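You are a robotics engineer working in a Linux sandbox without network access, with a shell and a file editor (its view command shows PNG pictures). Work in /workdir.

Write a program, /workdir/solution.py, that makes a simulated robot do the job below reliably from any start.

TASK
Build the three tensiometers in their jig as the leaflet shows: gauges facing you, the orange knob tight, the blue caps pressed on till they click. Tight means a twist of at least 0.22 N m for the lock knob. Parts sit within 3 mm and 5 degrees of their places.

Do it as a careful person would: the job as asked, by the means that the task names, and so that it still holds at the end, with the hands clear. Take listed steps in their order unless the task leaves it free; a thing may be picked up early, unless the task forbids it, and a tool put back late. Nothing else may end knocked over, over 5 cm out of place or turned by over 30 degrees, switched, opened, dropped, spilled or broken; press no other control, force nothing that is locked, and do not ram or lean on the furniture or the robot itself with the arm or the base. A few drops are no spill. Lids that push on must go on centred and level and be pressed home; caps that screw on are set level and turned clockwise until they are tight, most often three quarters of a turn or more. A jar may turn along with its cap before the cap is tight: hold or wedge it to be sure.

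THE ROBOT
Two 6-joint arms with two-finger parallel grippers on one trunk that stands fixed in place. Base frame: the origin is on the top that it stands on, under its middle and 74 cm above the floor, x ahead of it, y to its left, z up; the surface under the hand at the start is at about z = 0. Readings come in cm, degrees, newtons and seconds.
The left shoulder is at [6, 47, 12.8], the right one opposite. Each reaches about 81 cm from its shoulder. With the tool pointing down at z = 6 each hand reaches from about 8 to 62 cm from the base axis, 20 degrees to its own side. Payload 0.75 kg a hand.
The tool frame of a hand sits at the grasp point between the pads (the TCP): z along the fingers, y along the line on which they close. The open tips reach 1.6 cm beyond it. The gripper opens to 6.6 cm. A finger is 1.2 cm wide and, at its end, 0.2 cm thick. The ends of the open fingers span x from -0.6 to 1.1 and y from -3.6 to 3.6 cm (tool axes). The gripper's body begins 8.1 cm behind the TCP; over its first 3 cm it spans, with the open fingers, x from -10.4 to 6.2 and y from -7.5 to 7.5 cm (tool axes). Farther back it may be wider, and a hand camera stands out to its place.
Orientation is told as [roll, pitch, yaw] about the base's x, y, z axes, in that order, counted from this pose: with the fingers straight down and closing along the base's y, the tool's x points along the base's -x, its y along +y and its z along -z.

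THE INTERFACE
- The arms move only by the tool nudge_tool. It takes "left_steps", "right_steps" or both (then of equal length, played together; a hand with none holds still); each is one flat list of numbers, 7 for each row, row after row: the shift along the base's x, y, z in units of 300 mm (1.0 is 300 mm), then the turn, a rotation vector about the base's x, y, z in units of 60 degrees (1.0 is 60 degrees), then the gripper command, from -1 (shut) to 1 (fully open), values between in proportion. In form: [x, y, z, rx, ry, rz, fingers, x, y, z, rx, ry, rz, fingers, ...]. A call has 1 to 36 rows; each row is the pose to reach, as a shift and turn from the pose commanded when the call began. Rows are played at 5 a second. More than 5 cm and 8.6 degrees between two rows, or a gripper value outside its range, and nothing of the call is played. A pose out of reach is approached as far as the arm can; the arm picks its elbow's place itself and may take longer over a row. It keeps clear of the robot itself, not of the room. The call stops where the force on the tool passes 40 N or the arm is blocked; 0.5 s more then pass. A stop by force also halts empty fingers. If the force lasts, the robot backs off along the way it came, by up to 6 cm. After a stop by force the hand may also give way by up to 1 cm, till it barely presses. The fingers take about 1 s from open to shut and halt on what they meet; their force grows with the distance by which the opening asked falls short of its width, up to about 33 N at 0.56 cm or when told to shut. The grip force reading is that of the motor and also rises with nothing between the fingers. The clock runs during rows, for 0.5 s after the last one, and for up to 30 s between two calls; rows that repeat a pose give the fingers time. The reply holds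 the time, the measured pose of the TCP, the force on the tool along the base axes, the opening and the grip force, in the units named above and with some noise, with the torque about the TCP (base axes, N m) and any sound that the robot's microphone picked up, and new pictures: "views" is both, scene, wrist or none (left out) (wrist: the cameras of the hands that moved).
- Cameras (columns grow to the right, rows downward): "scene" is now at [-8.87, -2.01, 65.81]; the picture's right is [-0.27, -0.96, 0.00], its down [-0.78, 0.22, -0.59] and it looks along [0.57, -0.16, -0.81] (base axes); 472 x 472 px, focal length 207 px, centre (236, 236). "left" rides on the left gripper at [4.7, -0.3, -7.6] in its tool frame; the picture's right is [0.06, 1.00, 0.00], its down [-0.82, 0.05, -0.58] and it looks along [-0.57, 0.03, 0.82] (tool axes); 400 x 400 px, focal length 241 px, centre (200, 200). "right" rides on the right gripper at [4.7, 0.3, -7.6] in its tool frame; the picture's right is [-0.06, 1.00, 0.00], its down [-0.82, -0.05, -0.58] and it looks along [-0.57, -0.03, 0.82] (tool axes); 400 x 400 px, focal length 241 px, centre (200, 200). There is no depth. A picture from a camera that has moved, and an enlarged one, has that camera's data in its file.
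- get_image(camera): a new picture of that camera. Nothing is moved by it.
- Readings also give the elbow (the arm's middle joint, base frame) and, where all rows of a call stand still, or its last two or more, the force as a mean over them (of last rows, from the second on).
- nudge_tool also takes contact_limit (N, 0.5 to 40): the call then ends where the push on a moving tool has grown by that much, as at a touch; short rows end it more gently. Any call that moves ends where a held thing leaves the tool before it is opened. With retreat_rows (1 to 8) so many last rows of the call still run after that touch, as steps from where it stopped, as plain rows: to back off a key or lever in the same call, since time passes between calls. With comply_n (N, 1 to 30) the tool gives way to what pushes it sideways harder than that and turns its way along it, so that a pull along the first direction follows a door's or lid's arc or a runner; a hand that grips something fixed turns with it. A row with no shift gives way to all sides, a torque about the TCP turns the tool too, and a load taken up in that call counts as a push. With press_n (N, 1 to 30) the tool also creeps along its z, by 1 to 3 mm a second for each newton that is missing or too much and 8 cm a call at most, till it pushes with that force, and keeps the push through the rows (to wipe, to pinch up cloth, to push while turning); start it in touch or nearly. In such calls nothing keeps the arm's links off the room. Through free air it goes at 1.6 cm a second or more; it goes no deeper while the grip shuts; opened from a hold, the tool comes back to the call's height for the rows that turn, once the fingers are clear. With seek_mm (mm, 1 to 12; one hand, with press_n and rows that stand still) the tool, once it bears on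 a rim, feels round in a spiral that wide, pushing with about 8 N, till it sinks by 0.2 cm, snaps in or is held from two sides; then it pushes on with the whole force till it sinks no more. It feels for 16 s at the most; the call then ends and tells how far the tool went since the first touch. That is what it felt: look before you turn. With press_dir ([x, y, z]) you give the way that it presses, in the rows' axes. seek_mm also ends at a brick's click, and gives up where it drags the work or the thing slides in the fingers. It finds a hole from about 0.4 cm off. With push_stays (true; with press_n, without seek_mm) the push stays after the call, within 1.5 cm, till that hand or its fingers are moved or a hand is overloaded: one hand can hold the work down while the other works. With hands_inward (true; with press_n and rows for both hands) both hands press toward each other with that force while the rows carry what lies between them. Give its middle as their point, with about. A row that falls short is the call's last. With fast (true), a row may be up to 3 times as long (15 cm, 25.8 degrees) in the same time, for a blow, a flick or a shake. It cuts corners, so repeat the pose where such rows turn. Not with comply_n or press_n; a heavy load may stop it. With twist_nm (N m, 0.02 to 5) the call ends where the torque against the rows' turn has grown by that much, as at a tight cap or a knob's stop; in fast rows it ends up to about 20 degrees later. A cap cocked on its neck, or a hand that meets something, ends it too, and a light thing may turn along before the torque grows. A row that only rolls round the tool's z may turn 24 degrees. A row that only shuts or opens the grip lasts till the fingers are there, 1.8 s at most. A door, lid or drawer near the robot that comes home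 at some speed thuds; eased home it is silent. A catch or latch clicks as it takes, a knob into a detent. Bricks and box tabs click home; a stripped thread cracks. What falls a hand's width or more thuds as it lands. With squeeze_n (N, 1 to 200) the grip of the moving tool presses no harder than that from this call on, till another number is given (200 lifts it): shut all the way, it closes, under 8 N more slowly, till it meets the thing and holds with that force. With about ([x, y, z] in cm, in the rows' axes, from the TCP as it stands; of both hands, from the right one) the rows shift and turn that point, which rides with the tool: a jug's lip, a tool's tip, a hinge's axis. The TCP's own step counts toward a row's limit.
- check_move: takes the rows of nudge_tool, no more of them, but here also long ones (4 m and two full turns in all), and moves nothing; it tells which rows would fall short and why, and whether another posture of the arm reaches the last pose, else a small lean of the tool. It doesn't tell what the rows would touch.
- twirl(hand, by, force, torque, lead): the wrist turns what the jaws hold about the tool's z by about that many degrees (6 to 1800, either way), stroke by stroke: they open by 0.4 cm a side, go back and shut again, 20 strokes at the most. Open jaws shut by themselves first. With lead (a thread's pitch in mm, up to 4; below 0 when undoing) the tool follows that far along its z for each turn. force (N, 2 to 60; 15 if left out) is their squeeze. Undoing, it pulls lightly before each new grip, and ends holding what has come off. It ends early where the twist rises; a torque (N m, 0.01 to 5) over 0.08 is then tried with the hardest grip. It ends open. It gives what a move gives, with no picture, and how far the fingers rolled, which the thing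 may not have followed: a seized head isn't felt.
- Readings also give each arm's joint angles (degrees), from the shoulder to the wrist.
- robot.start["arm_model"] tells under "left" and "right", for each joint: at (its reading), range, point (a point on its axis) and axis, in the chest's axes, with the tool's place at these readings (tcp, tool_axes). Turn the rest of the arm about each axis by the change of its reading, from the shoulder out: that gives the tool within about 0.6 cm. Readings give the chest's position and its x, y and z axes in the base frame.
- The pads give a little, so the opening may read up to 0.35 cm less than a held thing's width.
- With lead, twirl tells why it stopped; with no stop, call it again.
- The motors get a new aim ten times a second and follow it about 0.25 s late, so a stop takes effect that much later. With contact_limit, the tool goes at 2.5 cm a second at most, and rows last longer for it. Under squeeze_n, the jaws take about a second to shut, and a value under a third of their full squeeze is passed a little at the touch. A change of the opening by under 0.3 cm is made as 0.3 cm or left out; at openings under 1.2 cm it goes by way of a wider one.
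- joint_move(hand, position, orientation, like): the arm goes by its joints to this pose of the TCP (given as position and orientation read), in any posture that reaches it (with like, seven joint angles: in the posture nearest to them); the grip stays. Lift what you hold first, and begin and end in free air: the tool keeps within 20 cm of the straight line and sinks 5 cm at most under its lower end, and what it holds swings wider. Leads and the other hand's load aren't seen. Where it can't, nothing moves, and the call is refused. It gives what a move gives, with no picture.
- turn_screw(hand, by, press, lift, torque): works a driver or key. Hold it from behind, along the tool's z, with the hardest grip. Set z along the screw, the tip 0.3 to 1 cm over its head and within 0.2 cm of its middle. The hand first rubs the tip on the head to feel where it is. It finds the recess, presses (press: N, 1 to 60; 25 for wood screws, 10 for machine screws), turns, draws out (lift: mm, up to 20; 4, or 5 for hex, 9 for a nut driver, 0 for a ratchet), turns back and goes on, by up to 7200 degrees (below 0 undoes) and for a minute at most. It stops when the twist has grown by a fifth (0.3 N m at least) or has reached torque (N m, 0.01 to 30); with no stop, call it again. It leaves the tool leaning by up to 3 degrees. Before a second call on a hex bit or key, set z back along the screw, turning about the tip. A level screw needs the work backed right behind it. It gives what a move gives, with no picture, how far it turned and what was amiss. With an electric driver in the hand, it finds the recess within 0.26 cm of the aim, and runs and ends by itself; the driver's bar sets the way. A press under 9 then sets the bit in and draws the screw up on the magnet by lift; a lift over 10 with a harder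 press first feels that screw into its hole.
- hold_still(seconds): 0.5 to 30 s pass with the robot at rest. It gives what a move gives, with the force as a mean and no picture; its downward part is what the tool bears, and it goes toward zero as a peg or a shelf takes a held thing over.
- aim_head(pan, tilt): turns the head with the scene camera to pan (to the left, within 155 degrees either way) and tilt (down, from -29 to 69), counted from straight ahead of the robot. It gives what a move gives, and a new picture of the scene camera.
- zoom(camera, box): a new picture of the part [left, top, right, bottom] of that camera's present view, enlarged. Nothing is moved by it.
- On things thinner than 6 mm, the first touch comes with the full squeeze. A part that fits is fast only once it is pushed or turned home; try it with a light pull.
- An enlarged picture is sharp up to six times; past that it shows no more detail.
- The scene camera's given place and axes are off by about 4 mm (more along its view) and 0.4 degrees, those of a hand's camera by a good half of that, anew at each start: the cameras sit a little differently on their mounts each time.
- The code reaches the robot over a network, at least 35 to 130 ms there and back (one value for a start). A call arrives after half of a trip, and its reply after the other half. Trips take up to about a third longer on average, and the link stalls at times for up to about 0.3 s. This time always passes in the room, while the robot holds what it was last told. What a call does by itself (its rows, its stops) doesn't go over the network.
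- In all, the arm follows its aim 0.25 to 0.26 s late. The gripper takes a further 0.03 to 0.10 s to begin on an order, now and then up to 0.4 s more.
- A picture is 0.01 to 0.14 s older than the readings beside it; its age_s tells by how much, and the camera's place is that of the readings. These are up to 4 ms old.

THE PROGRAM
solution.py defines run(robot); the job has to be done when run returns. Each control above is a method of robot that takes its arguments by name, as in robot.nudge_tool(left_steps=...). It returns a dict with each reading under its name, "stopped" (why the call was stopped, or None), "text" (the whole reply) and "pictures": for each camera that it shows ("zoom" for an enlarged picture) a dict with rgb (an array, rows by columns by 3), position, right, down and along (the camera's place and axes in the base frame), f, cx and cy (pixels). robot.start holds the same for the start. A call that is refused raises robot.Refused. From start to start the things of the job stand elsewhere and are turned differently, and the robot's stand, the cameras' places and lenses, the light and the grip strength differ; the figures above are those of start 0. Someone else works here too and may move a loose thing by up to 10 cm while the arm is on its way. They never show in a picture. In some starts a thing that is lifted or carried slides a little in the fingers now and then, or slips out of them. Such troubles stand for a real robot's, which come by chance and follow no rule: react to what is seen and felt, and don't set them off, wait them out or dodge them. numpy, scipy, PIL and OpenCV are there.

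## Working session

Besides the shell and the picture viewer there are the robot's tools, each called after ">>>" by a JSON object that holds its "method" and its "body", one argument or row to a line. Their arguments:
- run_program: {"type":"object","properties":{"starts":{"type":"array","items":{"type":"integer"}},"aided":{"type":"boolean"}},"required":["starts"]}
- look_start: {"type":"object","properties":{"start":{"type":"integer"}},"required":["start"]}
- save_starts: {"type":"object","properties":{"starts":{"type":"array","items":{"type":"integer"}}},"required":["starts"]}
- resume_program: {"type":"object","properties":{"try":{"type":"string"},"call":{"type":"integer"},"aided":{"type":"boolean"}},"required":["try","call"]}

Start 0 reads:
t: 0.0
left_position: [33.19, 12.1, 26.79]
left_orientation: [1.0, 0.8, -0.4]
left_contact_force: [-1.4, 0.4, 0.2]
left_wrist_torque: [-0.02, 0.04, -0.03]
left_finger_gap: 6.6
left_grip_force: 0.1
left_joint angles: [52.1, 19.6, 0.0, 55.6, 0.0, 106.1, 51.6]
left_elbow: [15.71, 34.59, 39.1]
right_position: [32.05, -14.81, 26.83]
right_orientation: [-0.9, 0.8, 0.2]
right_contact_force: [0.0, 0.0, 1.0]
right_wrist_torque: [-0.01, 0.02, -0.02]
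right_finger_gap: 6.6
right_grip_force: 0.3
right_joint angles: [51.0, 12.8, 0.0, 65.5, 0.1, 102.9, 50.7]
right_elbow: [13.8, -37.3, 40.7]
chest position: [-0.0, -0.02, 12.78]
chest axes: [[1.0, -0.0004, 0.0], [0.0004, 1.0, 0.0], [0.0, 0.0, 1.0]]
head pan, tilt: [-15.8, 53.8]
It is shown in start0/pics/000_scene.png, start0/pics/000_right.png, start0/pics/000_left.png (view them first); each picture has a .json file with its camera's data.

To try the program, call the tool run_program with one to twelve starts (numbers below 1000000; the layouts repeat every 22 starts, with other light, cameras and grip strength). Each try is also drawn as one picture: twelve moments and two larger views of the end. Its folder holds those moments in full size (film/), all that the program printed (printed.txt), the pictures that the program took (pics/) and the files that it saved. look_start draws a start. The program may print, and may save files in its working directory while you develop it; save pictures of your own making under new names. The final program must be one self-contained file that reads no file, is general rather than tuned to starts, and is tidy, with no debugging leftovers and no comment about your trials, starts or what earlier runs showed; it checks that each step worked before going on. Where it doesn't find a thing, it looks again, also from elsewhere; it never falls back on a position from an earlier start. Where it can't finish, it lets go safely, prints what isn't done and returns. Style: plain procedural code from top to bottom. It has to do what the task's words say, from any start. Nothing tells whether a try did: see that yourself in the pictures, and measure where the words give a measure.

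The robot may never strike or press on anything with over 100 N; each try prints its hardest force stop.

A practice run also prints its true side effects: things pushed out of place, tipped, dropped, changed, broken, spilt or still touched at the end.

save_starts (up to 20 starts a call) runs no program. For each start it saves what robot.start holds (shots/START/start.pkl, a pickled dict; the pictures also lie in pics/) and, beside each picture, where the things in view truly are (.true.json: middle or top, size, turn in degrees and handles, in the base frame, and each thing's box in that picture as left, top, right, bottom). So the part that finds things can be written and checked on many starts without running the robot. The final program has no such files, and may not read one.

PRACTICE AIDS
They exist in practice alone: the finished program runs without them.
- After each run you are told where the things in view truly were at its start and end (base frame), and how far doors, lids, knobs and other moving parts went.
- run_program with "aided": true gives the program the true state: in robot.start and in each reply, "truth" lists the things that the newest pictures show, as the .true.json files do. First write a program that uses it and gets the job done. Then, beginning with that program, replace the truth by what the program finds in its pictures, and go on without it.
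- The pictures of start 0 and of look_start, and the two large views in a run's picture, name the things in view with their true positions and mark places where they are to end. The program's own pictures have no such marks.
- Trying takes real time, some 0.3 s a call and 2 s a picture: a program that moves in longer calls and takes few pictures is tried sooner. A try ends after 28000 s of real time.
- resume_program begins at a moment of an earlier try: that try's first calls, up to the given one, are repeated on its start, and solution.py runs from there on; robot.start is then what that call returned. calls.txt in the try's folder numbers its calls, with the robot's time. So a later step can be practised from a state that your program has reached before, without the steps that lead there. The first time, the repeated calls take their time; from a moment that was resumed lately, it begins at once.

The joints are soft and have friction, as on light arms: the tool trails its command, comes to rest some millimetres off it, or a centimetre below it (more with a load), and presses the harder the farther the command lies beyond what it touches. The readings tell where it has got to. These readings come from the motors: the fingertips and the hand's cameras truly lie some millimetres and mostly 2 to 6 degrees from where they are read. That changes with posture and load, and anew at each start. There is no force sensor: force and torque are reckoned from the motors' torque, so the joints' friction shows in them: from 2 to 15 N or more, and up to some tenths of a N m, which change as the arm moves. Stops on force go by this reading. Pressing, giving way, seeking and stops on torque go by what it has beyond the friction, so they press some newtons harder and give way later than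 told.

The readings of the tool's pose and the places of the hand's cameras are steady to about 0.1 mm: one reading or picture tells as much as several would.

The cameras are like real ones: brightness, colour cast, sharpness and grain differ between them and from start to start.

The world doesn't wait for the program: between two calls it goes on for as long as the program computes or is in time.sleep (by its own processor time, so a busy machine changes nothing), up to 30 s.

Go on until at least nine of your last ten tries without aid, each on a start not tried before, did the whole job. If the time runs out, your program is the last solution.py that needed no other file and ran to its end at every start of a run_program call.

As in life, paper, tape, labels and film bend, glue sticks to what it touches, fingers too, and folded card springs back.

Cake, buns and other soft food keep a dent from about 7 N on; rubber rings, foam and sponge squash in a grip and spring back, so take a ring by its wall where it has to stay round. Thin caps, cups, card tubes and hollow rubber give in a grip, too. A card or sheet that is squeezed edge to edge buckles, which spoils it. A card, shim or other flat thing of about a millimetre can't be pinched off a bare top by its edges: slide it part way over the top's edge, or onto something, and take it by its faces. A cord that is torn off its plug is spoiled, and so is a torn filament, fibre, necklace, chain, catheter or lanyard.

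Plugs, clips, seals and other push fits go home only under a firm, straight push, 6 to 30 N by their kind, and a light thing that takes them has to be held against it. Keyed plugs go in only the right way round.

```bash
cd /workdir; ls -laR . | head -50; cat start0/pics/*.json; nproc; free -g; python3 -c "import numpy, scipy, cv2, PIL; print(numpy.__version__, scipy.__version__, cv2.__version__, PIL.__version__)"
```

```text
.:
total 16
drwxr-xr-x  4 agent agent 4096 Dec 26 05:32 .
drwxr-xr-x 22 root  root  4096 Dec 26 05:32 ..
drwxr-xr-x  2 agent agent 4096 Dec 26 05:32 pics
drwxr-xr-x  3 agent agent 4096 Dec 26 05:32 start0

./pics:
total 8
drwxr-xr-x 2 agent agent 4096 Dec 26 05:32 .
drwxr-xr-x 4 agent agent 4096 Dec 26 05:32 ..

./start0:
total 12
drwxr-xr-x 3 agent agent 4096 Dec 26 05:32 .
drwxr-xr-x 4 agent agent 4096 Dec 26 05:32 ..
drwxr-xr-x 2 agent agent 4096 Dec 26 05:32 pics

./start0/pics:
total 724
drwxr-xr-x 2 agent agent   4096 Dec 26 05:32 .
drwxr-xr-x 3 agent agent   4096 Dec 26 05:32 ..
-rw-r--r-- 1 agent agent    194 Jan  1  1970 000_left.json
-rw-r--r-- 1 agent agent 231630 Jan  1  1970 000_left.png
-rw-r--r-- 1 agent agent    198 Jan  1  1970 000_right.json
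-rw-r--r-- 1 agent agent 203114 Jan  1  1970 000_right.png
-rw-r--r-- 1 agent agent    195 Jan  1  1970 000_scene.json
-rw-r--r-- 1 agent agent 279445 Jan  1  1970 000_scene.png
{"position": [28.59, 11.84, 34.33], "right": [-0.0522, 0.9985, 0.0181], "down": [0.8244, 0.0329, 0.565], "along": [0.5636, 0.0445, -0.8249], "f": 241.2, "cx": 200.0, "cy": 200.0, "age_s": 0.027}{"position": [27.43, -14.32, 34.45], "right": [0.0557, 0.9983, -0.0165], "down": [0.8242, -0.0366, 0.5652], "along": [0.5636, -0.0451, -0.8248], "f": 241.2, "cx": 200.0, "cy": 200.0, "age_s": 0.044}{"position": [-8.87, -2.01, 65.81], "right": [-0.2722, -0.9622, 0.0], "down": [-0.7765, 0.2197, -0.5905], "along": [0.5682, -0.1608, -0.807], "f": 207.4, "cx": 236.0, "cy": 236.0, "age_s": 0.028}2
               total        used        free      shared  buff/cache   available
Mem:               3           0           3           0           0           3
Swap:              0           0           0
2.3.5 1.16.1 4.12.0 12.3.0
```

View /workdir/start0/pics/000_scene.png

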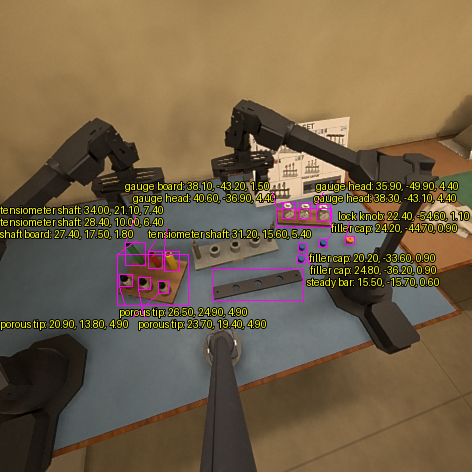

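View /workdir/start0/pics/000_right.png

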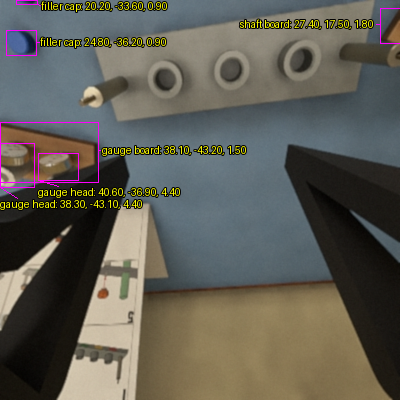

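View /workdir/start0/pics/000_left.png

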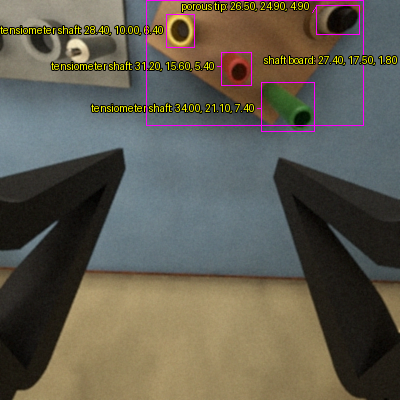

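>>> {"method": "save_starts", "body": {
  "starts": [0,1,2,3,4,5,6,7,8,9,10,11]
}}

```text
shots/0: start.pkl, pics/000_scene.true.json, pics/000_right.true.json, pics/000_left.true.json
shots/1: start.pkl, pics/000_scene.true.json, pics/000_right.true.json, pics/000_left.true.json
shots/2: start.pkl, pics/000_scene.true.json, pics/000_right.true.json, pics/000_left.true.json
shots/3: start.pkl, pics/000_scene.true.json, pics/000_right.true.json, pics/000_left.true.json
shots/4: start.pkl, pics/000_scene.true.json, pics/000_right.true.json, pics/000_left.true.json
shots/5: start.pkl, pics/000_scene.true.json, pics/000_right.true.json, pics/000_left.true.json
shots/6: start.pkl, pics/000_scene.true.json, pics/000_right.true.json, pics/000_left.true.json
shots/7: start.pkl, pics/000_scene.true.json, pics/000_right.true.json, pics/000_left.true.json
shots/8: start.pkl, pics/000_scene.true.json, pics/000_right.true.json, pics/000_left.true.json
shots/9: start.pkl, pics/000_scene.true.json, pics/000_right.true.json, pics/000_left.true.json
shots/10: start.pkl, pics/000_scene.true.json, pics/000_right.true.json, pics/000_left.true.json
shots/11: start.pkl, pics/000_scene.true.json, pics/000_right.true.json, pics/000_left.true.json
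```

```bash
cd /workdir; ls -R shots/0; cat shots/0/pics/000_scene.true.json; echo; python3 -c "
import pickle
s=pickle.load(open('shots/0/start.pkl','rb'))
for k,v in s.items():
    if k=='pictures':
        for c,p in v.items(): print(c,{a:(b if a!='rgb' else b.shape) for a,b in p.items()})
    else: print(k,':',v)
"
```

```text
shots/0:
pics
start.pkl

shots/0/pics:
000_left.json
000_left.png
000_left.true.json
000_right.json
000_right.png
000_right.true.json
000_scene.json
000_scene.png
000_scene.true.json
{"time_s": 0.0, "things": [{"name": "porous tip", "centre": [26.5, 24.9, 4.9], "size": [2.2, 2.2, 6.5], "yaw": 153.0, "tilt": 0, "foot_top_z": [1.6, 8.1], "box": [119, 274, 132, 286]}, {"name": "tensiometer shaft", "centre": [31.2, 15.6, 5.4], "size": [2.2, 2.2, 7.5], "yaw": 153.0, "tilt": 0, "foot_top_z": [1.6, 9.1], "box": [148, 251, 162, 268]}, {"name": "gauge head", "centre": [40.6, -36.9, 4.4], "size": [4.0, 5.0, 5.5], "yaw": -96.0, "tilt": 0, "foot_top_z": [1.6, 7.1], "box": [282, 202, 295, 218]}, {"name": "porous tip", "centre": [23.7, 19.4, 4.9], "size": [2.2, 2.2, 6.5], "yaw": 153.0, "tilt": 0, "foot_top_z": [1.6, 8.1], "box": [138, 277, 150, 289]}, {"name": "tensiometer shaft", "centre": [28.4, 10.0, 6.4], "size": [2.2, 2.2, 9.5], "yaw": 153.0, "tilt": 0, "foot_top_z": [1.6, 11.1], "box": [164, 251, 179, 271]}, {"name": "gauge head", "centre": [38.3, -43.1, 4.4], "size": [4.0, 5.0, 5.5], "yaw": -119.0, "tilt": 0, "foot_top_z": [1.6, 7.1], "box": [299, 203, 310, 219]}, {"name": "porous tip", "centre": [20.9, 13.8, 4.9], "size": [2.2, 2.2, 6.5], "yaw": 153.0, "tilt": 0, "foot_top_z": [1.6, 8.1], "box": [158, 281, 168, 293]}, {"name": "tensiometer shaft", "centre": [34.0, 21.1, 7.4], "size": [2.2, 2.2, 11.5], "yaw": 153.0, "tilt": 0, "foot_top_z": [1.6, 13.1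], "box": [125, 242, 145, 265]}, {"name": "gauge head", "centre": [35.9, -49.9, 4.4], "size": [4.0, 5.0, 5.5], "yaw": -104.0, "tilt": 0, "foot_top_z": [1.6, 7.1], "box": [316, 204, 330, 220]}, {"name": "steady bar", "centre": [15.5, -15.7, 0.6], "size": [30.0, 4.0, 1.2], "yaw": -93.0, "tilt": 0, "foot_top_z": [0.0, 1.2], "box": [212, 269, 303, 300]}, {"name": "filler cap", "centre": [20.2, -33.6, 0.9], "size": [2.4, 2.4, 1.8], "yaw": -180.0, "tilt": 0, "foot_top_z": [0.0, 1.8], "box": [297, 255, 305, 263]}, {"name": "filler cap", "centre": [24.8, -36.2, 0.9], "size": [2.4, 2.4, 1.8], "yaw": -167.0, "tilt": 0, "foot_top_z": [0.0, 1.8], "box": [298, 243, 306, 251]}, {"name": "filler cap", "centre": [24.2, -44.7, 0.9], "size": [2.4, 2.4, 1.8], "yaw": -178.0, "tilt": 0, "foot_top_z": [0.0, 1.8], "box": [319, 239, 327, 247]}, {"name": "lock knob", "centre": [22.4, -54.6, 1.1], "size": [3.0, 3.0, 2.1], "yaw": 167.0, "tilt": 0, "foot_top_z": [0.0, 2.1], "box": [345, 236, 354, 244]}, {"name": "shaft board", "centre": [27.4, 17.5, 1.8], "size": [19.0, 15.0, 3.6], "yaw": -117.0, "tilt": 0, "foot_top_z": [0.0, 3.6], "box": [117, 254, 188, 305]}, {"name": "gauge board", "centre": [38.1, -43.2, 1.5], "size": [21.0, 8.0, 3.0], "yaw": -110.0, "tilt": 0, "foot_top_z": [0.0, 3.0], "box": [276, 208, 331, 227]}]}
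stopped : None
text : t: 0.0
left_position: [33.19, 12.1, 26.79]
left_orientation: [1.0, 0.8, -0.4]
left_contact_force: [-1.4, 0.4, 0.2]
left_wrist_torque: [-0.02, 0.04, -0.03]
left_finger_gap: 6.6
left_grip_force: 0.1
left_joint angles: [52.1, 19.6, 0.0, 55.6, 0.0, 106.1, 51.6]
left_elbow: [15.71, 34.59, 39.1]
right_position: [32.05, -14.81, 26.83]
right_orientation: [-0.9, 0.8, 0.2]
right_contact_force: [0.0, 0.0, 1.0]
right_wrist_torque: [-0.01, 0.02, -0.02]
right_finger_gap: 6.6
right_grip_force: 0.3
right_joint angles: [51.0, 12.8, 0.0, 65.5, 0.1, 102.9, 50.7]
right_elbow: [13.8, -37.3, 40.7]
chest position: [-0.0, -0.02, 12.78]
chest axes: [[1.0, -0.0004, 0.0], [0.0004, 1.0, 0.0], [0.0, 0.0, 1.0]]
head pan, tilt: [-15.8, 53.8]
t : 0.0
left_position : [33.19, 12.1, 26.79]
left_orientation : [1.0, 0.8, -0.4]
left_contact_force : [-1.4, 0.4, 0.2]
left_wrist_torque : [-0.02, 0.04, -0.03]
left_finger_gap : 6.6
left_grip_force : 0.1
left_joint angles : [52.1, 19.6, 0.0, 55.6, 0.0, 106.1, 51.6]
left_elbow : [15.71, 34.59, 39.1]
right_position : [32.05, -14.81, 26.83]
right_orientation : [-0.9, 0.8, 0.2]
right_contact_force : [0.0, 0.0, 1.0]
right_wrist_torque : [-0.01, 0.02, -0.02]
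right_finger_gap : 6.6
right_grip_force : 0.3
right_joint angles : [51.0, 12.8, 0.0, 65.5, 0.1, 102.9, 50.7]
right_elbow : [13.8, -37.3, 40.7]
chest position : [-0.0, -0.02, 12.78]
chest axes : [[1.0, -0.0004, 0.0], [0.0004, 1.0, 0.0], [0.0, 0.0, 1.0]]
head pan, tilt : [-15.8, 53.8]
scene {'position': array([-8.87, -2.01, 65.81]), 'right': array([-0.2722, -0.9622,  0.    ]), 'down': array([-0.7765,  0.2197, -0.5905]), 'along': array([ 0.5682, -0.1608, -0.807 ]), 'f': 207.4, 'cx': 236.0, 'cy': 236.0, 'age_s': 0.028, 'rgb': (472, 472, 3)}
right {'position': array([ 27.43, -14.32,  34.45]), 'right': array([ 0.0557,  0.9983, -0.0165]), 'down': array([ 0.8242, -0.0366,  0.5652]), 'along': array([ 0.5636, -0.0451, -0.8248]), 'f': 241.2, 'cx': 200.0, 'cy': 200.0, 'age_s': 0.044, 'rgb': (400, 400, 3)}
left {'position': array([28.59, 11.84, 34.33]), 'right': array([-0.0522,  0.9985,  0.0181]), 'down': array([0.8244, 0.0329, 0.565 ]), 'along': array([ 0.5636,  0.0445, -0.8249]), 'f': 241.2, 'cx': 200.0, 'cy': 200.0, 'age_s': 0.027, 'rgb': (400, 400, 3)}
arm_model : {'left': {'at': [52.06, 19.61, 0.0, 55.58, 0.02, 106.12, 51.63], 'range': [[-175.0, 175.0], [-104.0, 70.0], [0.0, 0.0], [2.0, 178.0], [-175.0, 175.0], [-105.0, 126.0], [-175.0, 175.0]], 'point': [[6.0, 47.0, -4.8], [6.0, 47.0, 0.0], [6.0, 47.0, 0.0], [15.64, 34.64, 26.27], [27.52, 19.39, 31.38], [33.47, 11.76, 33.93], [33.32, 11.95, 23.46]], 'axis': [[0.0, 0.0, -1.0], [0.7887, 0.6148, 0.0], [0.0, 0.0, 0.0], [0.7887, 0.6148, 0.0], [-0.5943, 0.7625, -0.2556], [0.7888, 0.6147, -0.0004], [0.0143, -0.0177, 0.9997]], 'slides': [False, False, False, False, False, False, False], 'tcp': [33.19, 12.11, 13.97], 'tool_axes': [[-0.9999, 0.0067, 0.0137], [0.007, 0.9998, 0.0176], [-0.0136, 0.0177, -0.9998]]}, 'right': {'at': [51.0, 12.81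, 0.0, 65.54, 0.07, 102.87, 50.71], 'range': [[-175.0, 175.0], [-104.0, 70.0], [0.0, 0.0], [2.0, 178.0], [-175.0, 175.0], [-105.0, 126.0], [-175.0, 175.0]], 'point': [[6.0, -47.0, -4.8], [6.0, -47.0, 0.0], [6.0, -47.0, 0.0], [13.84, -37.32, 27.94], [26.17, -22.1, 31.98], [32.33, -14.49, 34.0], [32.18, -14.65, 23.53]], 'axis': [[0.0, 0.0, 1.0], [-0.7771, 0.6293, 0.0], [0.0, 0.0, 0.0], [-0.7771, 0.6293, 0.0], [0.6164, 0.7611, 0.202], [-0.7773, 0.6291, 0.0012], [-0.0143, -0.0157, -0.9998]], 'slides': [False, False, False, False, False, False, False], 'tcp': [32.05, -14.8, 14.03], 'tool_axes': [[-0.9999, -0.0044, 0.0136], [-0.0046, 0.9999, -0.0156], [-0.0135, -0.0157, -0.9998]]}}
```

```bash
cd /workdir; mkdir -p tmp; python3 -c "
import pickle, numpy as np
from PIL import Image
ims=[]
for i in range(12):
    s=pickle.load(open(f'shots/{i}/start.pkl','rb'))
    ims.append(s['pictures']['scene']['rgb'])
    print(i,s['head pan, tilt'] if 'head pan, tilt' in s else None, s['pictures']['scene']['position'],s['pictures']['scene']['f'], s['left_position'], s['right_position'])
Image.fromarray(np.vstack([np.hstack(ims[r*4:r*4+4]) for r in range(3)])).save('tmp/all.png')
"
```

```text
0 [-15.8, 53.8] [-8.87 -2.01 65.81] 207.4 [33.19, 12.1, 26.79] [32.05, -14.81, 26.83]
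1 [-11.7, 59.4] [-9.34 -1.37 65.13] 183.2 [33.51, 11.22, 26.76] [30.38, -18.15, 30.55]
2 [-11.0, 55.6] [-8.92 -1.37 65.58] 240.3 [26.78, 11.0, 29.87] [32.8, -12.94, 26.73]
3 [-8.1, 56.6] [-8.96 -1.   65.47] 231.4 [33.56, 10.96, 26.73] [31.48, -16.03, 26.81]
4 [-27.5, 58.2] [-9.85 -3.2  65.27] 208.6 [30.02, 47.05, 30.72] [32.63, -44.95, 31.37]
5 [-13.2, 62.6] [-9.75 -1.46 64.75] 244.4 [31.97, 15.18, 26.83] [32.87, -12.6, 26.75]
6 [-5.4, 60.2] [-9.34 -0.63 65.02] 217.2 [27.71, 22.11, 30.69] [28.66, -3.08, 26.65]
7 [-29.3, 55.1] [-9.66 -3.55 65.65] 219.9 [39.59, 46.82, 26.25] [33.5, -43.47, 27.03]
8 [-22.7, 51.1] [-8.93 -2.97 66.16] 203.2 [39.59, 47.15, 26.46] [31.83, -34.89, 26.99]
9 [-24.1, 57.9] [-9.64 -2.84 65.3 ] 205.2 [39.61, 46.87, 26.21] [35.37, -37.41, 26.95]
10 [-5.8, 62.6] [-9.61 -0.64 64.75] 177.0 [29.54, 19.51, 26.89] [28.22, -5.56, 26.71]
11 [-9.9, 49.4] [-8.01 -1.4  66.06] 179.0 [32.49, 13.99, 26.76] [27.76, -7.69, 29.51]
```

View /workdir/tmp/all.png

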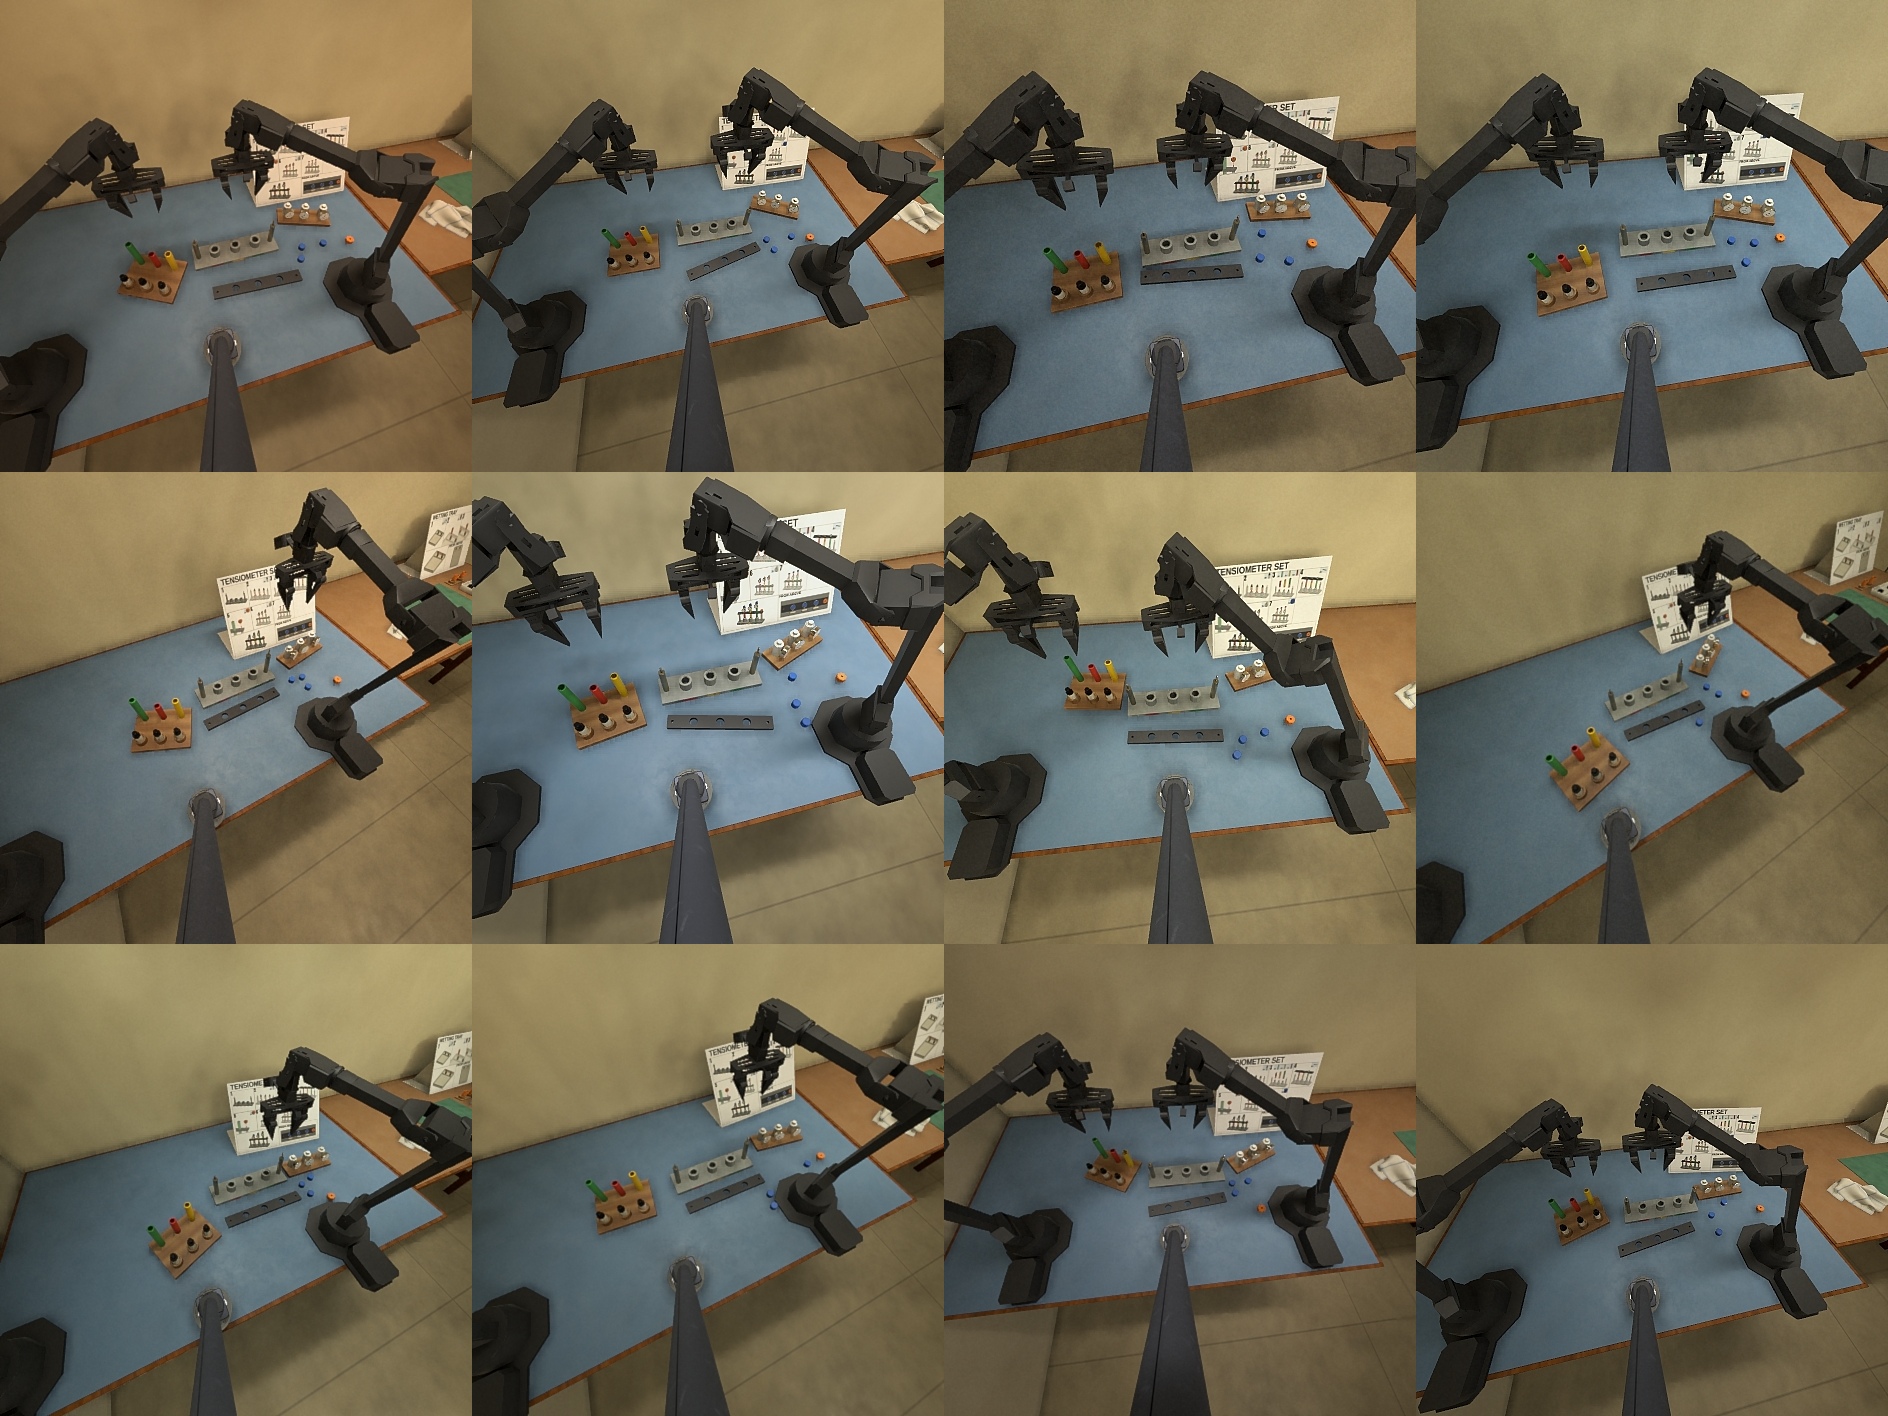

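>>> {"method": "save_starts", "body": {
  "starts": [12,13,14,15,16,17,18,19,20,21]
}}

```text
shots/12: start.pkl, pics/000_scene.true.json, pics/000_right.true.json, pics/000_left.true.json
shots/13: start.pkl, pics/000_scene.true.json, pics/000_right.true.json, pics/000_left.true.json
shots/14: start.pkl, pics/000_scene.true.json, pics/000_right.true.json, pics/000_left.true.json
shots/15: start.pkl, pics/000_scene.true.json, pics/000_right.true.json, pics/000_left.true.json
shots/16: start.pkl, pics/000_scene.true.json, pics/000_right.true.json, pics/000_left.true.json
shots/17: start.pkl, pics/000_scene.true.json, pics/000_right.true.json, pics/000_left.true.json
shots/18: start.pkl, pics/000_scene.true.json, pics/000_right.true.json, pics/000_left.true.json
shots/19: start.pkl, pics/000_scene.true.json, pics/000_right.true.json, pics/000_left.true.json
shots/20: start.pkl, pics/000_scene.true.json, pics/000_right.true.json, pics/000_left.true.json
shots/21: start.pkl, pics/000_scene.true.json, pics/000_right.true.json, pics/000_left.true.json
```

```bash
cd /workdir; python3 -c "
import json
for i in range(22):
    t=json.load(open(f'shots/{i}/pics/000_scene.true.json'))['things']
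    print('---',i, len(t))
    d={}
    for x in t: d.setdefault(x['name'],[]).append(x)
    for n in ['shaft board','gauge board','steady bar','lock knob','filler cap','gauge head']:
        print('  ',n,[(x['centre'][0],x['centre'][1],x['yaw']) for x in d.get(n,[])], end=';')
    print()
    for n in d:
        if n not in ['shaft board','gauge board','steady bar','lock knob','filler cap','gauge head','porous tip','tensiometer shaft']: print('   other',d[n])
" | cut -c1-420
```

```text
--- 0 16
   shaft board [(27.4, 17.5, -117.0)];   gauge board [(38.1, -43.2, -110.0)];   steady bar [(15.5, -15.7, -93.0)];   lock knob [(22.4, -54.6, 167.0)];   filler cap [(20.2, -33.6, -180.0), (24.8, -36.2, -167.0), (24.2, -44.7, -178.0)];   gauge head [(40.6, -36.9, -96.0), (38.3, -43.1, -119.0), (35.9, -49.9, -104.0)];
--- 1 16
   shaft board [(25.9, 20.6, -91.0)];   gauge board [(37.3, -41.9, -119.0)];   steady bar [(16.3, -13.2, -77.0)];   lock knob [(18.9, -49.6, 161.0)];   filler cap [(16.7, -33.4, -177.0), (21.7, -32.2, -163.0), (21.1, -42.7, 176.0)];   gauge head [(40.7, -36.1, -105.0), (37.5, -41.8, -128.0), (34.0, -48.2, -113.0)];
--- 2 16
   shaft board [(24.8, 19.6, -87.0)];   gauge board [(39.4, -45.3, -97.0)];   steady bar [(21.0, -10.5, -96.0)];   lock knob [(24.0, -49.9, 153.0)];   filler cap [(22.4, -32.2, 163.0), (31.0, -36.2, 160.0), (19.8, -40.5, 162.0)];   gauge head [(40.5, -38.6, -83.0), (39.6, -45.2, -106.0), (38.7, -52.4, -91.0)];
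--- 3 16
   shaft board [(19.7, 18.5, -81.0)];   gauge board [(38.6, -41.6, -109.0)];   steady bar [(16.4, -15.6, -89.0)];   lock knob [(25.8, -49.4, -168.0)];   filler cap [(27.3, -33.3, -150.0), (19.0, -35.2, 175.0), (25.4, -40.5, 170.0)];   gauge head [(41.0, -35.3, -95.0), (38.9, -41.5, -118.0), (36.6, -48.4, -103.0)];
--- 4 16
   shaft board [];   gauge board [(38.5, -59.9, -79.0)];   steady bar [(24.9, -24.6, -88.0)];   lock knob [(18.9, -63.3, -141.0)];   filler cap [(27.5, -47.8, 164.0), (21.7, -51.4, 143.0), (26.8, -52.4, -179.0)];   gauge head [(37.5, -53.2, -65.0), (38.7, -59.7, -88.0), (40.1, -66.8, -73.0)];
   other [{'name': 'leaflet', 'centre': [56.6, -54.2, 13.3], 'size': [42.0, 19.3, 26.5], 'yaw': -93.0, 'tilt': 0, 'foot_top_z': [0.0, 26.5], 'box': [217, 87, 316, 188]}]
--- 5 16
   shaft board [(26.6, 19.2, -81.0)];   gauge board [(37.7, -42.3, -67.0)];   steady bar [(16.7, -11.6, -104.0)];   lock knob [(22.4, -51.8, -174.0)];   filler cap [(26.4, -37.5, 169.0), (11.0, -35.2, -164.0), (17.3, -34.9, -168.0)];   gauge head [(35.3, -36.0, -53.0), (37.9, -42.1, -76.0), (40.7, -48.7, -61.0)];
--- 6 15
   shaft board [(37.4, 24.7, -96.0)];   gauge board [(38.7, -33.3, -76.0)];   steady bar [(17.4, -1.6, -94.0)];   lock knob [(19.2, -39.1, 167.0)];   filler cap [(14.2, -22.4, 172.0), (9.5, -19.5, -168.0), (16.0, -30.0, 145.0)];   gauge head [(37.4, -26.7, -62.0), (38.9, -33.1, -85.0)];
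--- 7 16
   shaft board [];   gauge board [(41.4, -58.7, -56.0)];   steady bar [(23.3, -27.5, -93.0)];   lock knob [(18.0, -58.8, -179.0)];   filler cap [(16.6, -36.8, -155.0), (23.1, -50.5, 149.0), (28.2, -48.7, 168.0)];   gauge head [(37.8, -52.9, -42.0), (41.5, -58.4, -65.0), (45.5, -64.4, -50.0)];
   other [{'name': 'leaflet', 'centre': [63.5, -63.7, 13.3], 'size': [42.0, 19.3, 26.5], 'yaw': -87.0, 'tilt': 0, 'foot_top_z': [0.0, 26.5], 'box': [223, 95, 317, 183]}]
--- 8 16
   shaft board [];   gauge board [(35.8, -54.7, -92.0)];   steady bar [(23.0, -27.6, -90.0)];   lock knob [(17.4, -53.1, -167.0)];   filler cap [(21.8, -47.2, 162.0), (26.9, -46.6, 171.0), (28.6, -52.0, -174.0)];   gauge head [(36.2, -47.9, -78.0), (36.0, -54.5, -101.0), (35.8, -61.8, -86.0)];
   other [{'name': 'leaflet', 'centre': [60.0, -51.3, 13.3], 'size': [42.0, 19.3, 26.5], 'yaw': -96.0, 'tilt': 0, 'foot_top_z': [0.0, 26.5], 'box': [227, 132, 319, 212]}]
--- 9 16
   shaft board [];   gauge board [(34.5, -53.8, -97.0)];   steady bar [(19.7, -22.7, -89.0)];   lock knob [(18.8, -63.8, -177.0)];   filler cap [(8.3, -35.1, -151.0), (12.8, -36.5, 171.0), (18.2, -57.1, 176.0)];   gauge head [(35.5, -47.1, -83.0), (34.7, -53.6, -106.0), (33.9, -60.9, -91.0)];
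   other [{'name': 'leaflet', 'centre': [61.2, -56.0, 13.3], 'size': [42.0, 19.3, 26.5], 'yaw': -86.0, 'tilt': 0, 'foot_top_z': [0.0, 26.5], 'box': [230, 89, 323, 184]}]
--- 10 16
   shaft board [(31.0, 23.1, -117.0)];   gauge board [(31.3, -36.3, -67.0)];   steady bar [(12.6, -6.0, -85.0)];   lock knob [(7.7, -33.1, -171.0)];   filler cap [(19.5, -25.0, 174.0), (15.1, -25.1, 168.0), (19.8, -31.6, -176.0)];   gauge head [(28.9, -30.0, -53.0), (31.4, -36.1, -76.0), (34.2, -42.8, -61.0)];
--- 11 16
   shaft board [(31.5, 20.9, -70.0)];   gauge board [(35.7, -40.0, -89.0)];   steady bar [(17.6, -8.1, -81.0)];   lock knob [(22.2, -53.4, -176.0)];   filler cap [(15.7, -32.0, 163.0), (28.2, -39.9, -175.0), (23.3, -32.2, 165.0)];   gauge head [(35.8, -33.3, -75.0), (35.9, -39.9, -98.0), (36.0, -47.1, -83.0)];
--- 12 16
   shaft board [(25.4, 15.9, -116.0)];   gauge board [(33.1, -50.8, -70.0)];   steady bar [(18.7, -18.2, -80.0)];   lock knob [(14.8, -56.5, 169.0)];   filler cap [(30.7, -36.3, -159.0), (20.5, -38.2, 161.0), (15.4, -37.6, 144.0)];   gauge head [(31.0, -44.3, -56.0), (33.2, -50.6, -79.0), (35.7, -57.4, -64.0)];
--- 13 14
   shaft board [];   gauge board [];   steady bar [(21.2, -25.9, -109.0)];   lock knob [(32.7, -56.4, -143.0)];   filler cap [(31.5, -45.8, 158.0), (24.3, -52.4, 169.0), (17.7, -54.0, -154.0)];   gauge head [(43.3, -52.9, -78.0), (43.0, -59.5, -101.0), (42.8, -66.8, -86.0)];
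--- 14 16
   shaft board [(30.7, 20.6, -53.0)];   gauge board [(35.0, -42.5, -95.0)];   steady bar [(21.4, -10.3, -90.0)];   lock knob [(21.5, -48.6, -142.0)];   filler cap [(20.9, -30.8, -166.0), (25.8, -36.2, -167.0), (20.7, -39.0, -176.0)];   gauge head [(35.8, -35.8, -81.0), (35.2, -42.3, -104.0), (34.5, -49.6, -89.0)];
--- 15 16
   shaft board [(33.8, 21.0, -117.0)];   gauge board [(40.3, -36.3, -94.0)];   steady bar [(15.4, -14.0, -111.0)];   lock knob [(28.6, -41.6, -166.0)];   filler cap [(17.3, -33.4, 160.0), (21.7, -38.4, -180.0), (10.0, -33.5, 148.0)];   gauge head [(41.0, -29.6, -80.0), (40.5, -36.2, -103.0), (40.0, -43.4, -88.0)];
--- 16 16
   shaft board [(32.1, 20.8, -96.0)];   gauge board [(37.1, -39.6, -109.0)];   steady bar [(20.5, -11.1, -88.0)];   lock knob [(25.3, -54.3, 140.0)];   filler cap [(11.0, -22.7, -151.0), (11.0, -31.5, -150.0), (23.7, -47.6, 143.0)];   gauge head [(39.6, -33.3, -95.0), (37.4, -39.5, -118.0), (34.9, -46.3, -103.0)];
--- 17 16
   shaft board [(24.3, 19.7, -101.0)];   gauge board [(38.5, -43.9, -80.0)];   steady bar [(19.4, -8.1, -87.0)];   lock knob [(19.0, -53.8, -154.0)];   filler cap [(15.8, -28.4, 176.0), (9.4, -27.1, 162.0), (21.3, -37.8, -141.0)];   gauge head [(37.6, -37.2, -66.0), (38.7, -43.7, -89.0), (39.9, -50.9, -74.0)];
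--- 18 16
   shaft board [(24.2, 25.2, -75.0)];   gauge board [(33.3, -37.9, -73.0)];   steady bar [(14.0, -5.6, -83.0)];   lock knob [(22.0, -32.8, -152.0)];   filler cap [(14.7, -27.5, -164.0), (15.4, -32.6, 174.0), (3.0, -30.9, 162.0)];   gauge head [(31.6, -31.4, -59.0), (33.5, -37.7, -82.0), (35.5, -44.7, -67.0)];
--- 19 16
   shaft board [(36.0, 23.4, -63.0)];   gauge board [(34.4, -33.8, -79.0)];   steady bar [(12.9, -8.5, -82.0)];   lock knob [(22.0, -49.8, 149.0)];   filler cap [(11.3, -28.5, 169.0), (13.6, -33.3, 148.0), (25.2, -33.2, -160.0)];   gauge head [(33.3, -27.1, -65.0), (34.6, -33.6, -88.0), (36.0, -40.7, -73.0)];
--- 20 16
   shaft board [];   gauge board [(39.8, -55.1, -81.0)];   steady bar [(19.7, -20.1, -87.0)];   lock knob [(16.6, -54.8, -156.0)];   filler cap [(11.7, -34.4, 143.0), (20.3, -45.7, 143.0), (28.9, -43.9, -158.0)];   gauge head [(39.0, -48.4, -67.0), (40.0, -54.9, -90.0), (41.1, -62.1, -75.0)];
   other [{'name': 'leaflet', 'centre': [59.3, -46.0, 13.3], 'size': [42.0, 19.3, 26.5], 'yaw': -94.0, 'tilt': 0, 'foot_top_z': [0.0, 26.5], 'box': [223, 110, 329, 203]}]
--- 21 16
   shaft board [(24.0, 28.3, -105.0)];   gauge board [(36.3, -34.5, -97.0)];   steady bar [(15.4, -4.1, -93.0)];   lock knob [(24.4, -38.0, -160.0)];   filler cap [(24.2, -22.0, -165.0), (22.8, -16.6, 179.0), (12.8, -31.2, 154.0)];   gauge head [(37.4, -27.8, -83.0), (36.5, -34.4, -106.0), (35.6, -41.6, -91.0)];
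```

```bash
cd /workdir; cat > solution.py <<'EOF'
import numpy as np, pickle
from PIL import Image

def run(robot):
    s = robot.start
    print([m for m in dir(robot) if not m.startswith('_')])
    r = robot.joint_move(hand='right', position=[25, -62, 30], orientation=[0, 0, 0])
    print(r['text'])
    r = robot.joint_move(hand='left', position=[25, 50, 30], orientation=[0, 0, 0])
    print(r['text'])
    r = robot.aim_head(pan=-28, tilt=40)
    print(r['text'])
    p = r['pictures']['scene']
    def px(P):
        d = np.array(P) - p['position']
        return p['cx'] + p['f'] * d @ p['right'] / (d @ p['along']), p['cy'] + p['f'] * d @ p['down'] / (d @ p['along'])
    for P, w in [([52, -38, 12], 70), ([52, -30, 17], 36), ([52, -44, 17], 36), ([50, -30, 6], 36), ([50, -44, 6], 36), ([30, -14, 3], 50), ([38, -43, 3], 36), ([27, 17, 4], 50), ([15.5, -15.7, 0], 55), ([23, -45, 0], 45)]:
        u, v = px(P)
        z = robot.zoom(camera='scene', box=[int(u - w), int(v - w), int(u + w), int(v + w)])
        q = z['pictures']['zoom']
        print({k: (v if k != 'rgb' else v.shape) for k, v in q.items()}, z['text'][:200])
EOF
```

```text
(no output)
```

>>> {"method": "run_program", "body": {
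  "starts": [0],
  "aided": true
}}

```text
start 0: the program ran to its end; ended at 6 s after 13 calls; force stops 0; side effects: none; picture: runs/003_start0/film.png
truly, at the start (base frame, cm): porous tip middle [26.5, 24.9, 4.9], turned 153.0 degrees; tensiometer shaft middle [31.2, 15.6, 5.4], turned 153.0 degrees; gauge head middle [40.6, -36.9, 4.4], turned -96.0 degrees; porous tip middle [23.7, 19.4, 4.9], turned 153.0 degrees; tensiometer shaft middle [28.4, 10.0, 6.4], turned 153.0 degrees; gauge head middle [38.3, -43.1, 4.4], turned -119.0 degrees; porous tip middle [20.9, 13.8, 4.9], turned 153.0 degrees; tensiometer shaft middle [34.0, 21.1, 7.4], turned 153.0 degrees; gauge head middle [35.9, -49.9, 4.4], turned -104.0 degrees; steady bar middle [15.5, -15.7, 0.6], turned -93.0 degrees; filler cap middle [20.2, -33.6, 0.9], turned -180.0 degrees; filler cap middle [24.8, -36.2, 0.9], turned -167.0 degrees; filler cap middle [24.2, -44.7, 0.9], turned -178.0 degrees; lock knob middle [22.4, -54.6, 1.1], turned 167.0 degrees; shaft board middle [27.4, 17.5, 1.8], turned -117.0 degrees; gauge board middle [38.1, -43.2, 1.5], turned -110.0 degrees
truly, at the end (base frame, cm): porous tip middle [26.5, 24.9, 4.9], turned 153.0 degrees; tensiometer shaft middle [31.2, 15.6, 5.4], turned 153.0 degrees; gauge head middle [40.6, -36.9, 4.4], turned -96.0 degrees; porous tip middle [23.7, 19.4, 4.9], turned 153.0 degrees; tensiometer shaft middle [28.4, 10.0, 6.4], turned 153.0 degrees; gauge head middle [38.3, -43.1, 4.4], turned -119.0 degrees; porous tip middle [20.9, 13.8, 4.9], turned 153.0 degrees; tensiometer shaft middle [34.0, 21.1, 7.4], turned 153.0 degrees; gauge head middle [35.9, -49.9, 4.4], turned -104.0 degrees; steady bar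 middle [15.5, -15.7, 0.6], turned -93.0 degrees; filler cap middle [20.2, -33.6, 0.9], turned -180.0 degrees; filler cap middle [24.8, -36.2, 0.9], turned -167.0 degrees; filler cap middle [24.2, -44.7, 0.9], turned -178.0 degrees; lock knob middle [22.4, -54.6, 1.1], turned 167.0 degrees; gauge board middle [38.1, -43.2, 1.5], turned -110.0 degrees; leaflet middle [58.3, -48.1, 13.3], turned -92.0 degrees
27.8, 'cy': 295.0, 'age_s': 0.033, 'rgb': (472, 472, 3)} 6.56 times; it has an f, cx and cy of its own
{'position': array([-8.4 , -4.02, 67.74]), 'right': array([-0.4678, -0.8838,  0.    ]), 'down': array([-0.569 ,  0.3012, -0.7652]), 'along': array([ 0.6763, -0.358 , -0.6438]), 'f': 1359.8, 'cx': 131.1, 'cy': 354.0, 'age_s': 0.026, 'rgb': (472, 472, 3)} 6.56 times; it has an f, cx and cy of its own
{'position': array([-8.4 , -4.02, 67.74]), 'right': array([-0.4678, -0.8838,  0.    ]), 'down': array([-0.569 ,  0.3012, -0.7652]), 'along': array([ 0.6763, -0.358 , -0.6438]), 'f': 1359.8, 'cx': 308.1, 'cy': 144.2, 'age_s': 0.052, 'rgb': (472, 472, 3)} 6.56 times; it has an f, cx and cy of its own
{'position': array([-8.4 , -4.02, 67.74]), 'right': array([-0.4678, -0.8838,  0.    ]), 'down': array([-0.569 ,  0.3012, -0.7652]), 'along': array([ 0.6763, -0.358 , -0.6438]), 'f': 1359.8, 'cx': 124.6, 'cy': 209.8, 'age_s': 0.035, 'rgb': (472, 472, 3)} 6.56 times; it has an f, cx and cy of its own
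{'position': array([-8.4 , -4.02, 67.74]), 'right': array([-0.4678, -0.8838,  0.    ]), 'down': array([-0.569 ,  0.3012, -0.7652]), 'along': array([ 0.6763, -0.358 , -0.6438]), 'f': 979.1, 'cx': 363.4, 'cy': -99.1, 'age_s': 0.042, 'rgb': (472, 472, 3)} 4.72 times; it has an f, cx and cy of its own
{'position': array([-8.4 , -4.02, 67.74]), 'right': array([-0.4678, -0.8838,  0.    ]), 'down': array([-0.569 ,  0.3012, -0.7652]), 'along': array([ 0.6763, -0.358 , -0.6438]), 'f': 1359.8, 'cx': 39.3, 'cy': 59.0, 'age_s': 0.025, 'rgb': (472, 472, 3)} 6.56 times; it has an f, cx and cy of its own
{'position': array([-8.4 , -4.02, 67.74]), 'right': array([-0.4678, -0.8838,  0.    ]), 'down': array([-0.569 ,  0.3012, -0.7652]), 'along': array([ 0.6763, -0.358 , -0.6438]), 'f': 979.1, 'cx': 835.4, 'cy': -358.7, 'age_s': 0.041, 'rgb': (472, 472, 3)} 4.72 times; it has an f, cx and cy of its own
{'position': array([-8.4 , -4.02, 67.74]), 'right': array([-0.4678, -0.8838,  0.    ]), 'down': array([-0.569 ,  0.3012, -0.7652]), 'along': array([ 0.6763, -0.358 , -0.6438]), 'f': 890.1, 'cx': 248.9, 'cy': -244.6, 'age_s': 0.024, 'rgb': (472, 472, 3)} 4.29 times; it has an f, cx and cy of its own
{'position': array([-8.4 , -4.02, 67.74]), 'right': array([-0.4678, -0.8838,  0.    ]), 'down': array([-0.569 ,  0.3012, -0.7652]), 'along': array([ 0.6763, -0.358 , -0.6438]), 'f': 1087.9, 'cx': -57.7, 'cy': -57.7, 'age_s': 0.041, 'rgb': (472, 472, 3)} 5.25 times; it has an f, cx and cy of its own
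```

```bash
cd /workdir; ls runs/003_start0 runs/003_start0/pics; head -c 2500 runs/003_start0/printed.txt; cat runs/003_start0/calls.txt | cut -c1-200
cat > tile.py <<'EOF'
import sys, numpy as np
from PIL import Image, ImageDraw
def tile(files, out, cols=3, size=None):
    ims=[Image.open(f).convert('RGB') for f in files]
    if size: ims=[im.resize((size,int(size*im.height/im.width)),Image.LANCZOS) for im in ims]
    w=max(i.width for i in ims); h=max(i.height for i in ims)
    rows=(len(ims)+cols-1)//cols
    S=Image.new('RGB',(w*cols,h*rows))
    d=ImageDraw.Draw(S)
    for k,im in enumerate(ims):
        S.paste(im,((k%cols)*w,(k//cols)*h)); d.text(((k%cols)*w+3,(k//cols)*h+3),files[k].split('/')[-1],fill=(255,255,0))
    S.save(out)
if __name__=='__main__':
    tile(sys.argv[4:],sys.argv[1],int(sys.argv[2]),int(sys.argv[3]) or None)
EOF
```

```text
runs/003_start0:
calls.txt
film
film.png
pics
printed.txt
solution.py

runs/003_start0/pics:
000_left.json
000_left.png
000_right.json
000_right.png
000_scene.json
000_scene.png
003_scene.json
003_scene.png
004_zoom.json
004_zoom.png
005_zoom.json
005_zoom.png
006_zoom.json
006_zoom.png
007_zoom.json
007_zoom.png
008_zoom.json
008_zoom.png
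009_zoom.json
009_zoom.png
010_zoom.json
010_zoom.png
011_zoom.json
011_zoom.png
012_zoom.json
012_zoom.png
013_zoom.json
013_zoom.png
['Refused', 'start']
t: 2.5
left_position: [33.15, 12.08, 26.78]
left_orientation: [0.9, 0.9, -0.4]
left_contact_force: [-0.2, -0.8, 1.0]
left_wrist_torque: [0.05, 0.01, 0.05]
left_finger_gap: 6.6
left_grip_force: 0.2
left_joint angles: [52.1, 19.6, 0.0, 55.6, 0.2, 106.1, 51.6]
left_elbow: [15.58, 34.61, 39.09]
right_position: [25.32, -62.05, 29.63]
right_orientation: [0.4, 0.7, 0.0]
right_contact_force: [4.8, -2.0, 4.3]
right_wrist_torque: [-0.03, -0.04, -0.08]
right_finger_gap: 6.6
right_grip_force: 0.0
right_joint angles: [-37.8, -19.7, 0.0, 97.1, -0.1, 103.4, -37.9]
right_elbow: [2.38, -44.19, 43.1]
chest position: [-0.0, -0.02, 12.78]
chest axes: [[1.0, 0.0, 0.0], [0.0, 1.0, 0.0], [0.0, 0.0, 1.0]]
head pan, tilt: [-15.8, 53.8]
t: 4.6
left_position: [25.23, 49.92, 29.83]
left_orientation: [-0.1, 0.7, -0.1]
left_contact_force: [2.9, -1.6, 3.9]
left_wrist_torque: [-0.01, -0.06, 0.08]
left_finger_gap: 6.6
left_grip_force: 0.1
left_joint angles: [-8.6, -28.9, 0.0, 103.7, 0.0, 105.9, -8.7]
left_elbow: [-3.19, 45.59, 41.89]
right_position: [25.29, -62.04, 29.62]
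right_orientation: [0.4, 0.7, 0.0]
right_contact_force: [3.8, -2.3, 2.5]
right_wrist_torque: [-0.03, -0.01, -0.05]
right_finger_gap: 6.6
right_grip_force: 0.1
right_joint angles: [-37.8, -19.8, 0.0, 97.2, -0.1, 103.4, -37.9]
right_elbow: [2.38, -44.19, 43.1]
chest position: [-0.0, -0.02, 12.78]
chest axes: [[1.0, 0.0001, 0.0], [-0.0001, 1.0, 0.0], [0.0, 0.0, 1.0]]
head pan, tilt: [-15.8, 53.8]
t: 5.8
left_position: [25.18, 49.92, 29.78]
left_orientation: [-0.1, 0.8, -0.1]
left_contact_force: [3.9, -0.4, 2.4]
left_wrist_torque: [0.02, 0.01, 0.08]
left_finger_gap: 6.6
left_grip_force: 0.0
left_joint angles: [-8.6, -29.0, 0.0, 103.9, 0.0, 105.9, -8.8]
left_elbow: [-3.19, 45.59, 41.89]
right_position: [25.27, -62.04, 29.61]
right_orientation: [0.4, 0.7, 0.0]
right_contact_force: [3.3, -2.5, 3.8]
right_wrist_torque: [-0.06, -0.04, -0.1]
right_finger_gap: 6.6
right_grip_force: 0.0
right_joint angles: [-37.8, -19.8, 0.0, 97.2, -0.1, 103.4, -37.9]
right_elbow: [2.41, -44.18, 43.0]
chest position: [-0.0, -0.02, 12.78]
chest axes: [[1.0, 0.0, 0.0], [0.0, 1.0, 0.0], [0.0, 0.0, 1.0]]
head pan, tilt: [-27.9, 40.1]
{'position': array([-8.4 , -4.02, 67.74]), 'right': array([-0.4678, -0.8838,  0.    ]), 'down': array([-0.569 ,  0.3012, -0.7652]), 'along': array([ 0.6763, -0.3579, -0.6438]), 'f': 699.3, 'cx': 222.5, 'cy': 252.9, 'age_s': 0.05, 'rgb': (472, 472, 3)} 3.37 times; it has an f, cx and cy of its own
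{'posi1 2.5 s joint_move
2 4.6 s joint_move
3 5.8 s aim_head
4 5.9 s zoom
5 5.9 s zoom
6 6.0 s zoom
7 6.0 s zoom
8 6.1 s zoom
9 6.1 s zoom
10 6.2 s zoom
11 6.2 s zoom
12 6.3 s zoom
13 6.3 s zoom
```

```bash
cd /workdir; P=runs/003_start0/pics; python3 tile.py tmp/a.png 2 900 $P/004_zoom.png $P/005_zoom.png $P/006_zoom.png $P/007_zoom.png; python3 tile.py tmp/b.png 3 620 $P/008_zoom.png $P/009_zoom.png $P/010_zoom.png $P/011_zoom.png $P/012_zoom.png $P/013_zoom.png
```

```text
(no output)
```

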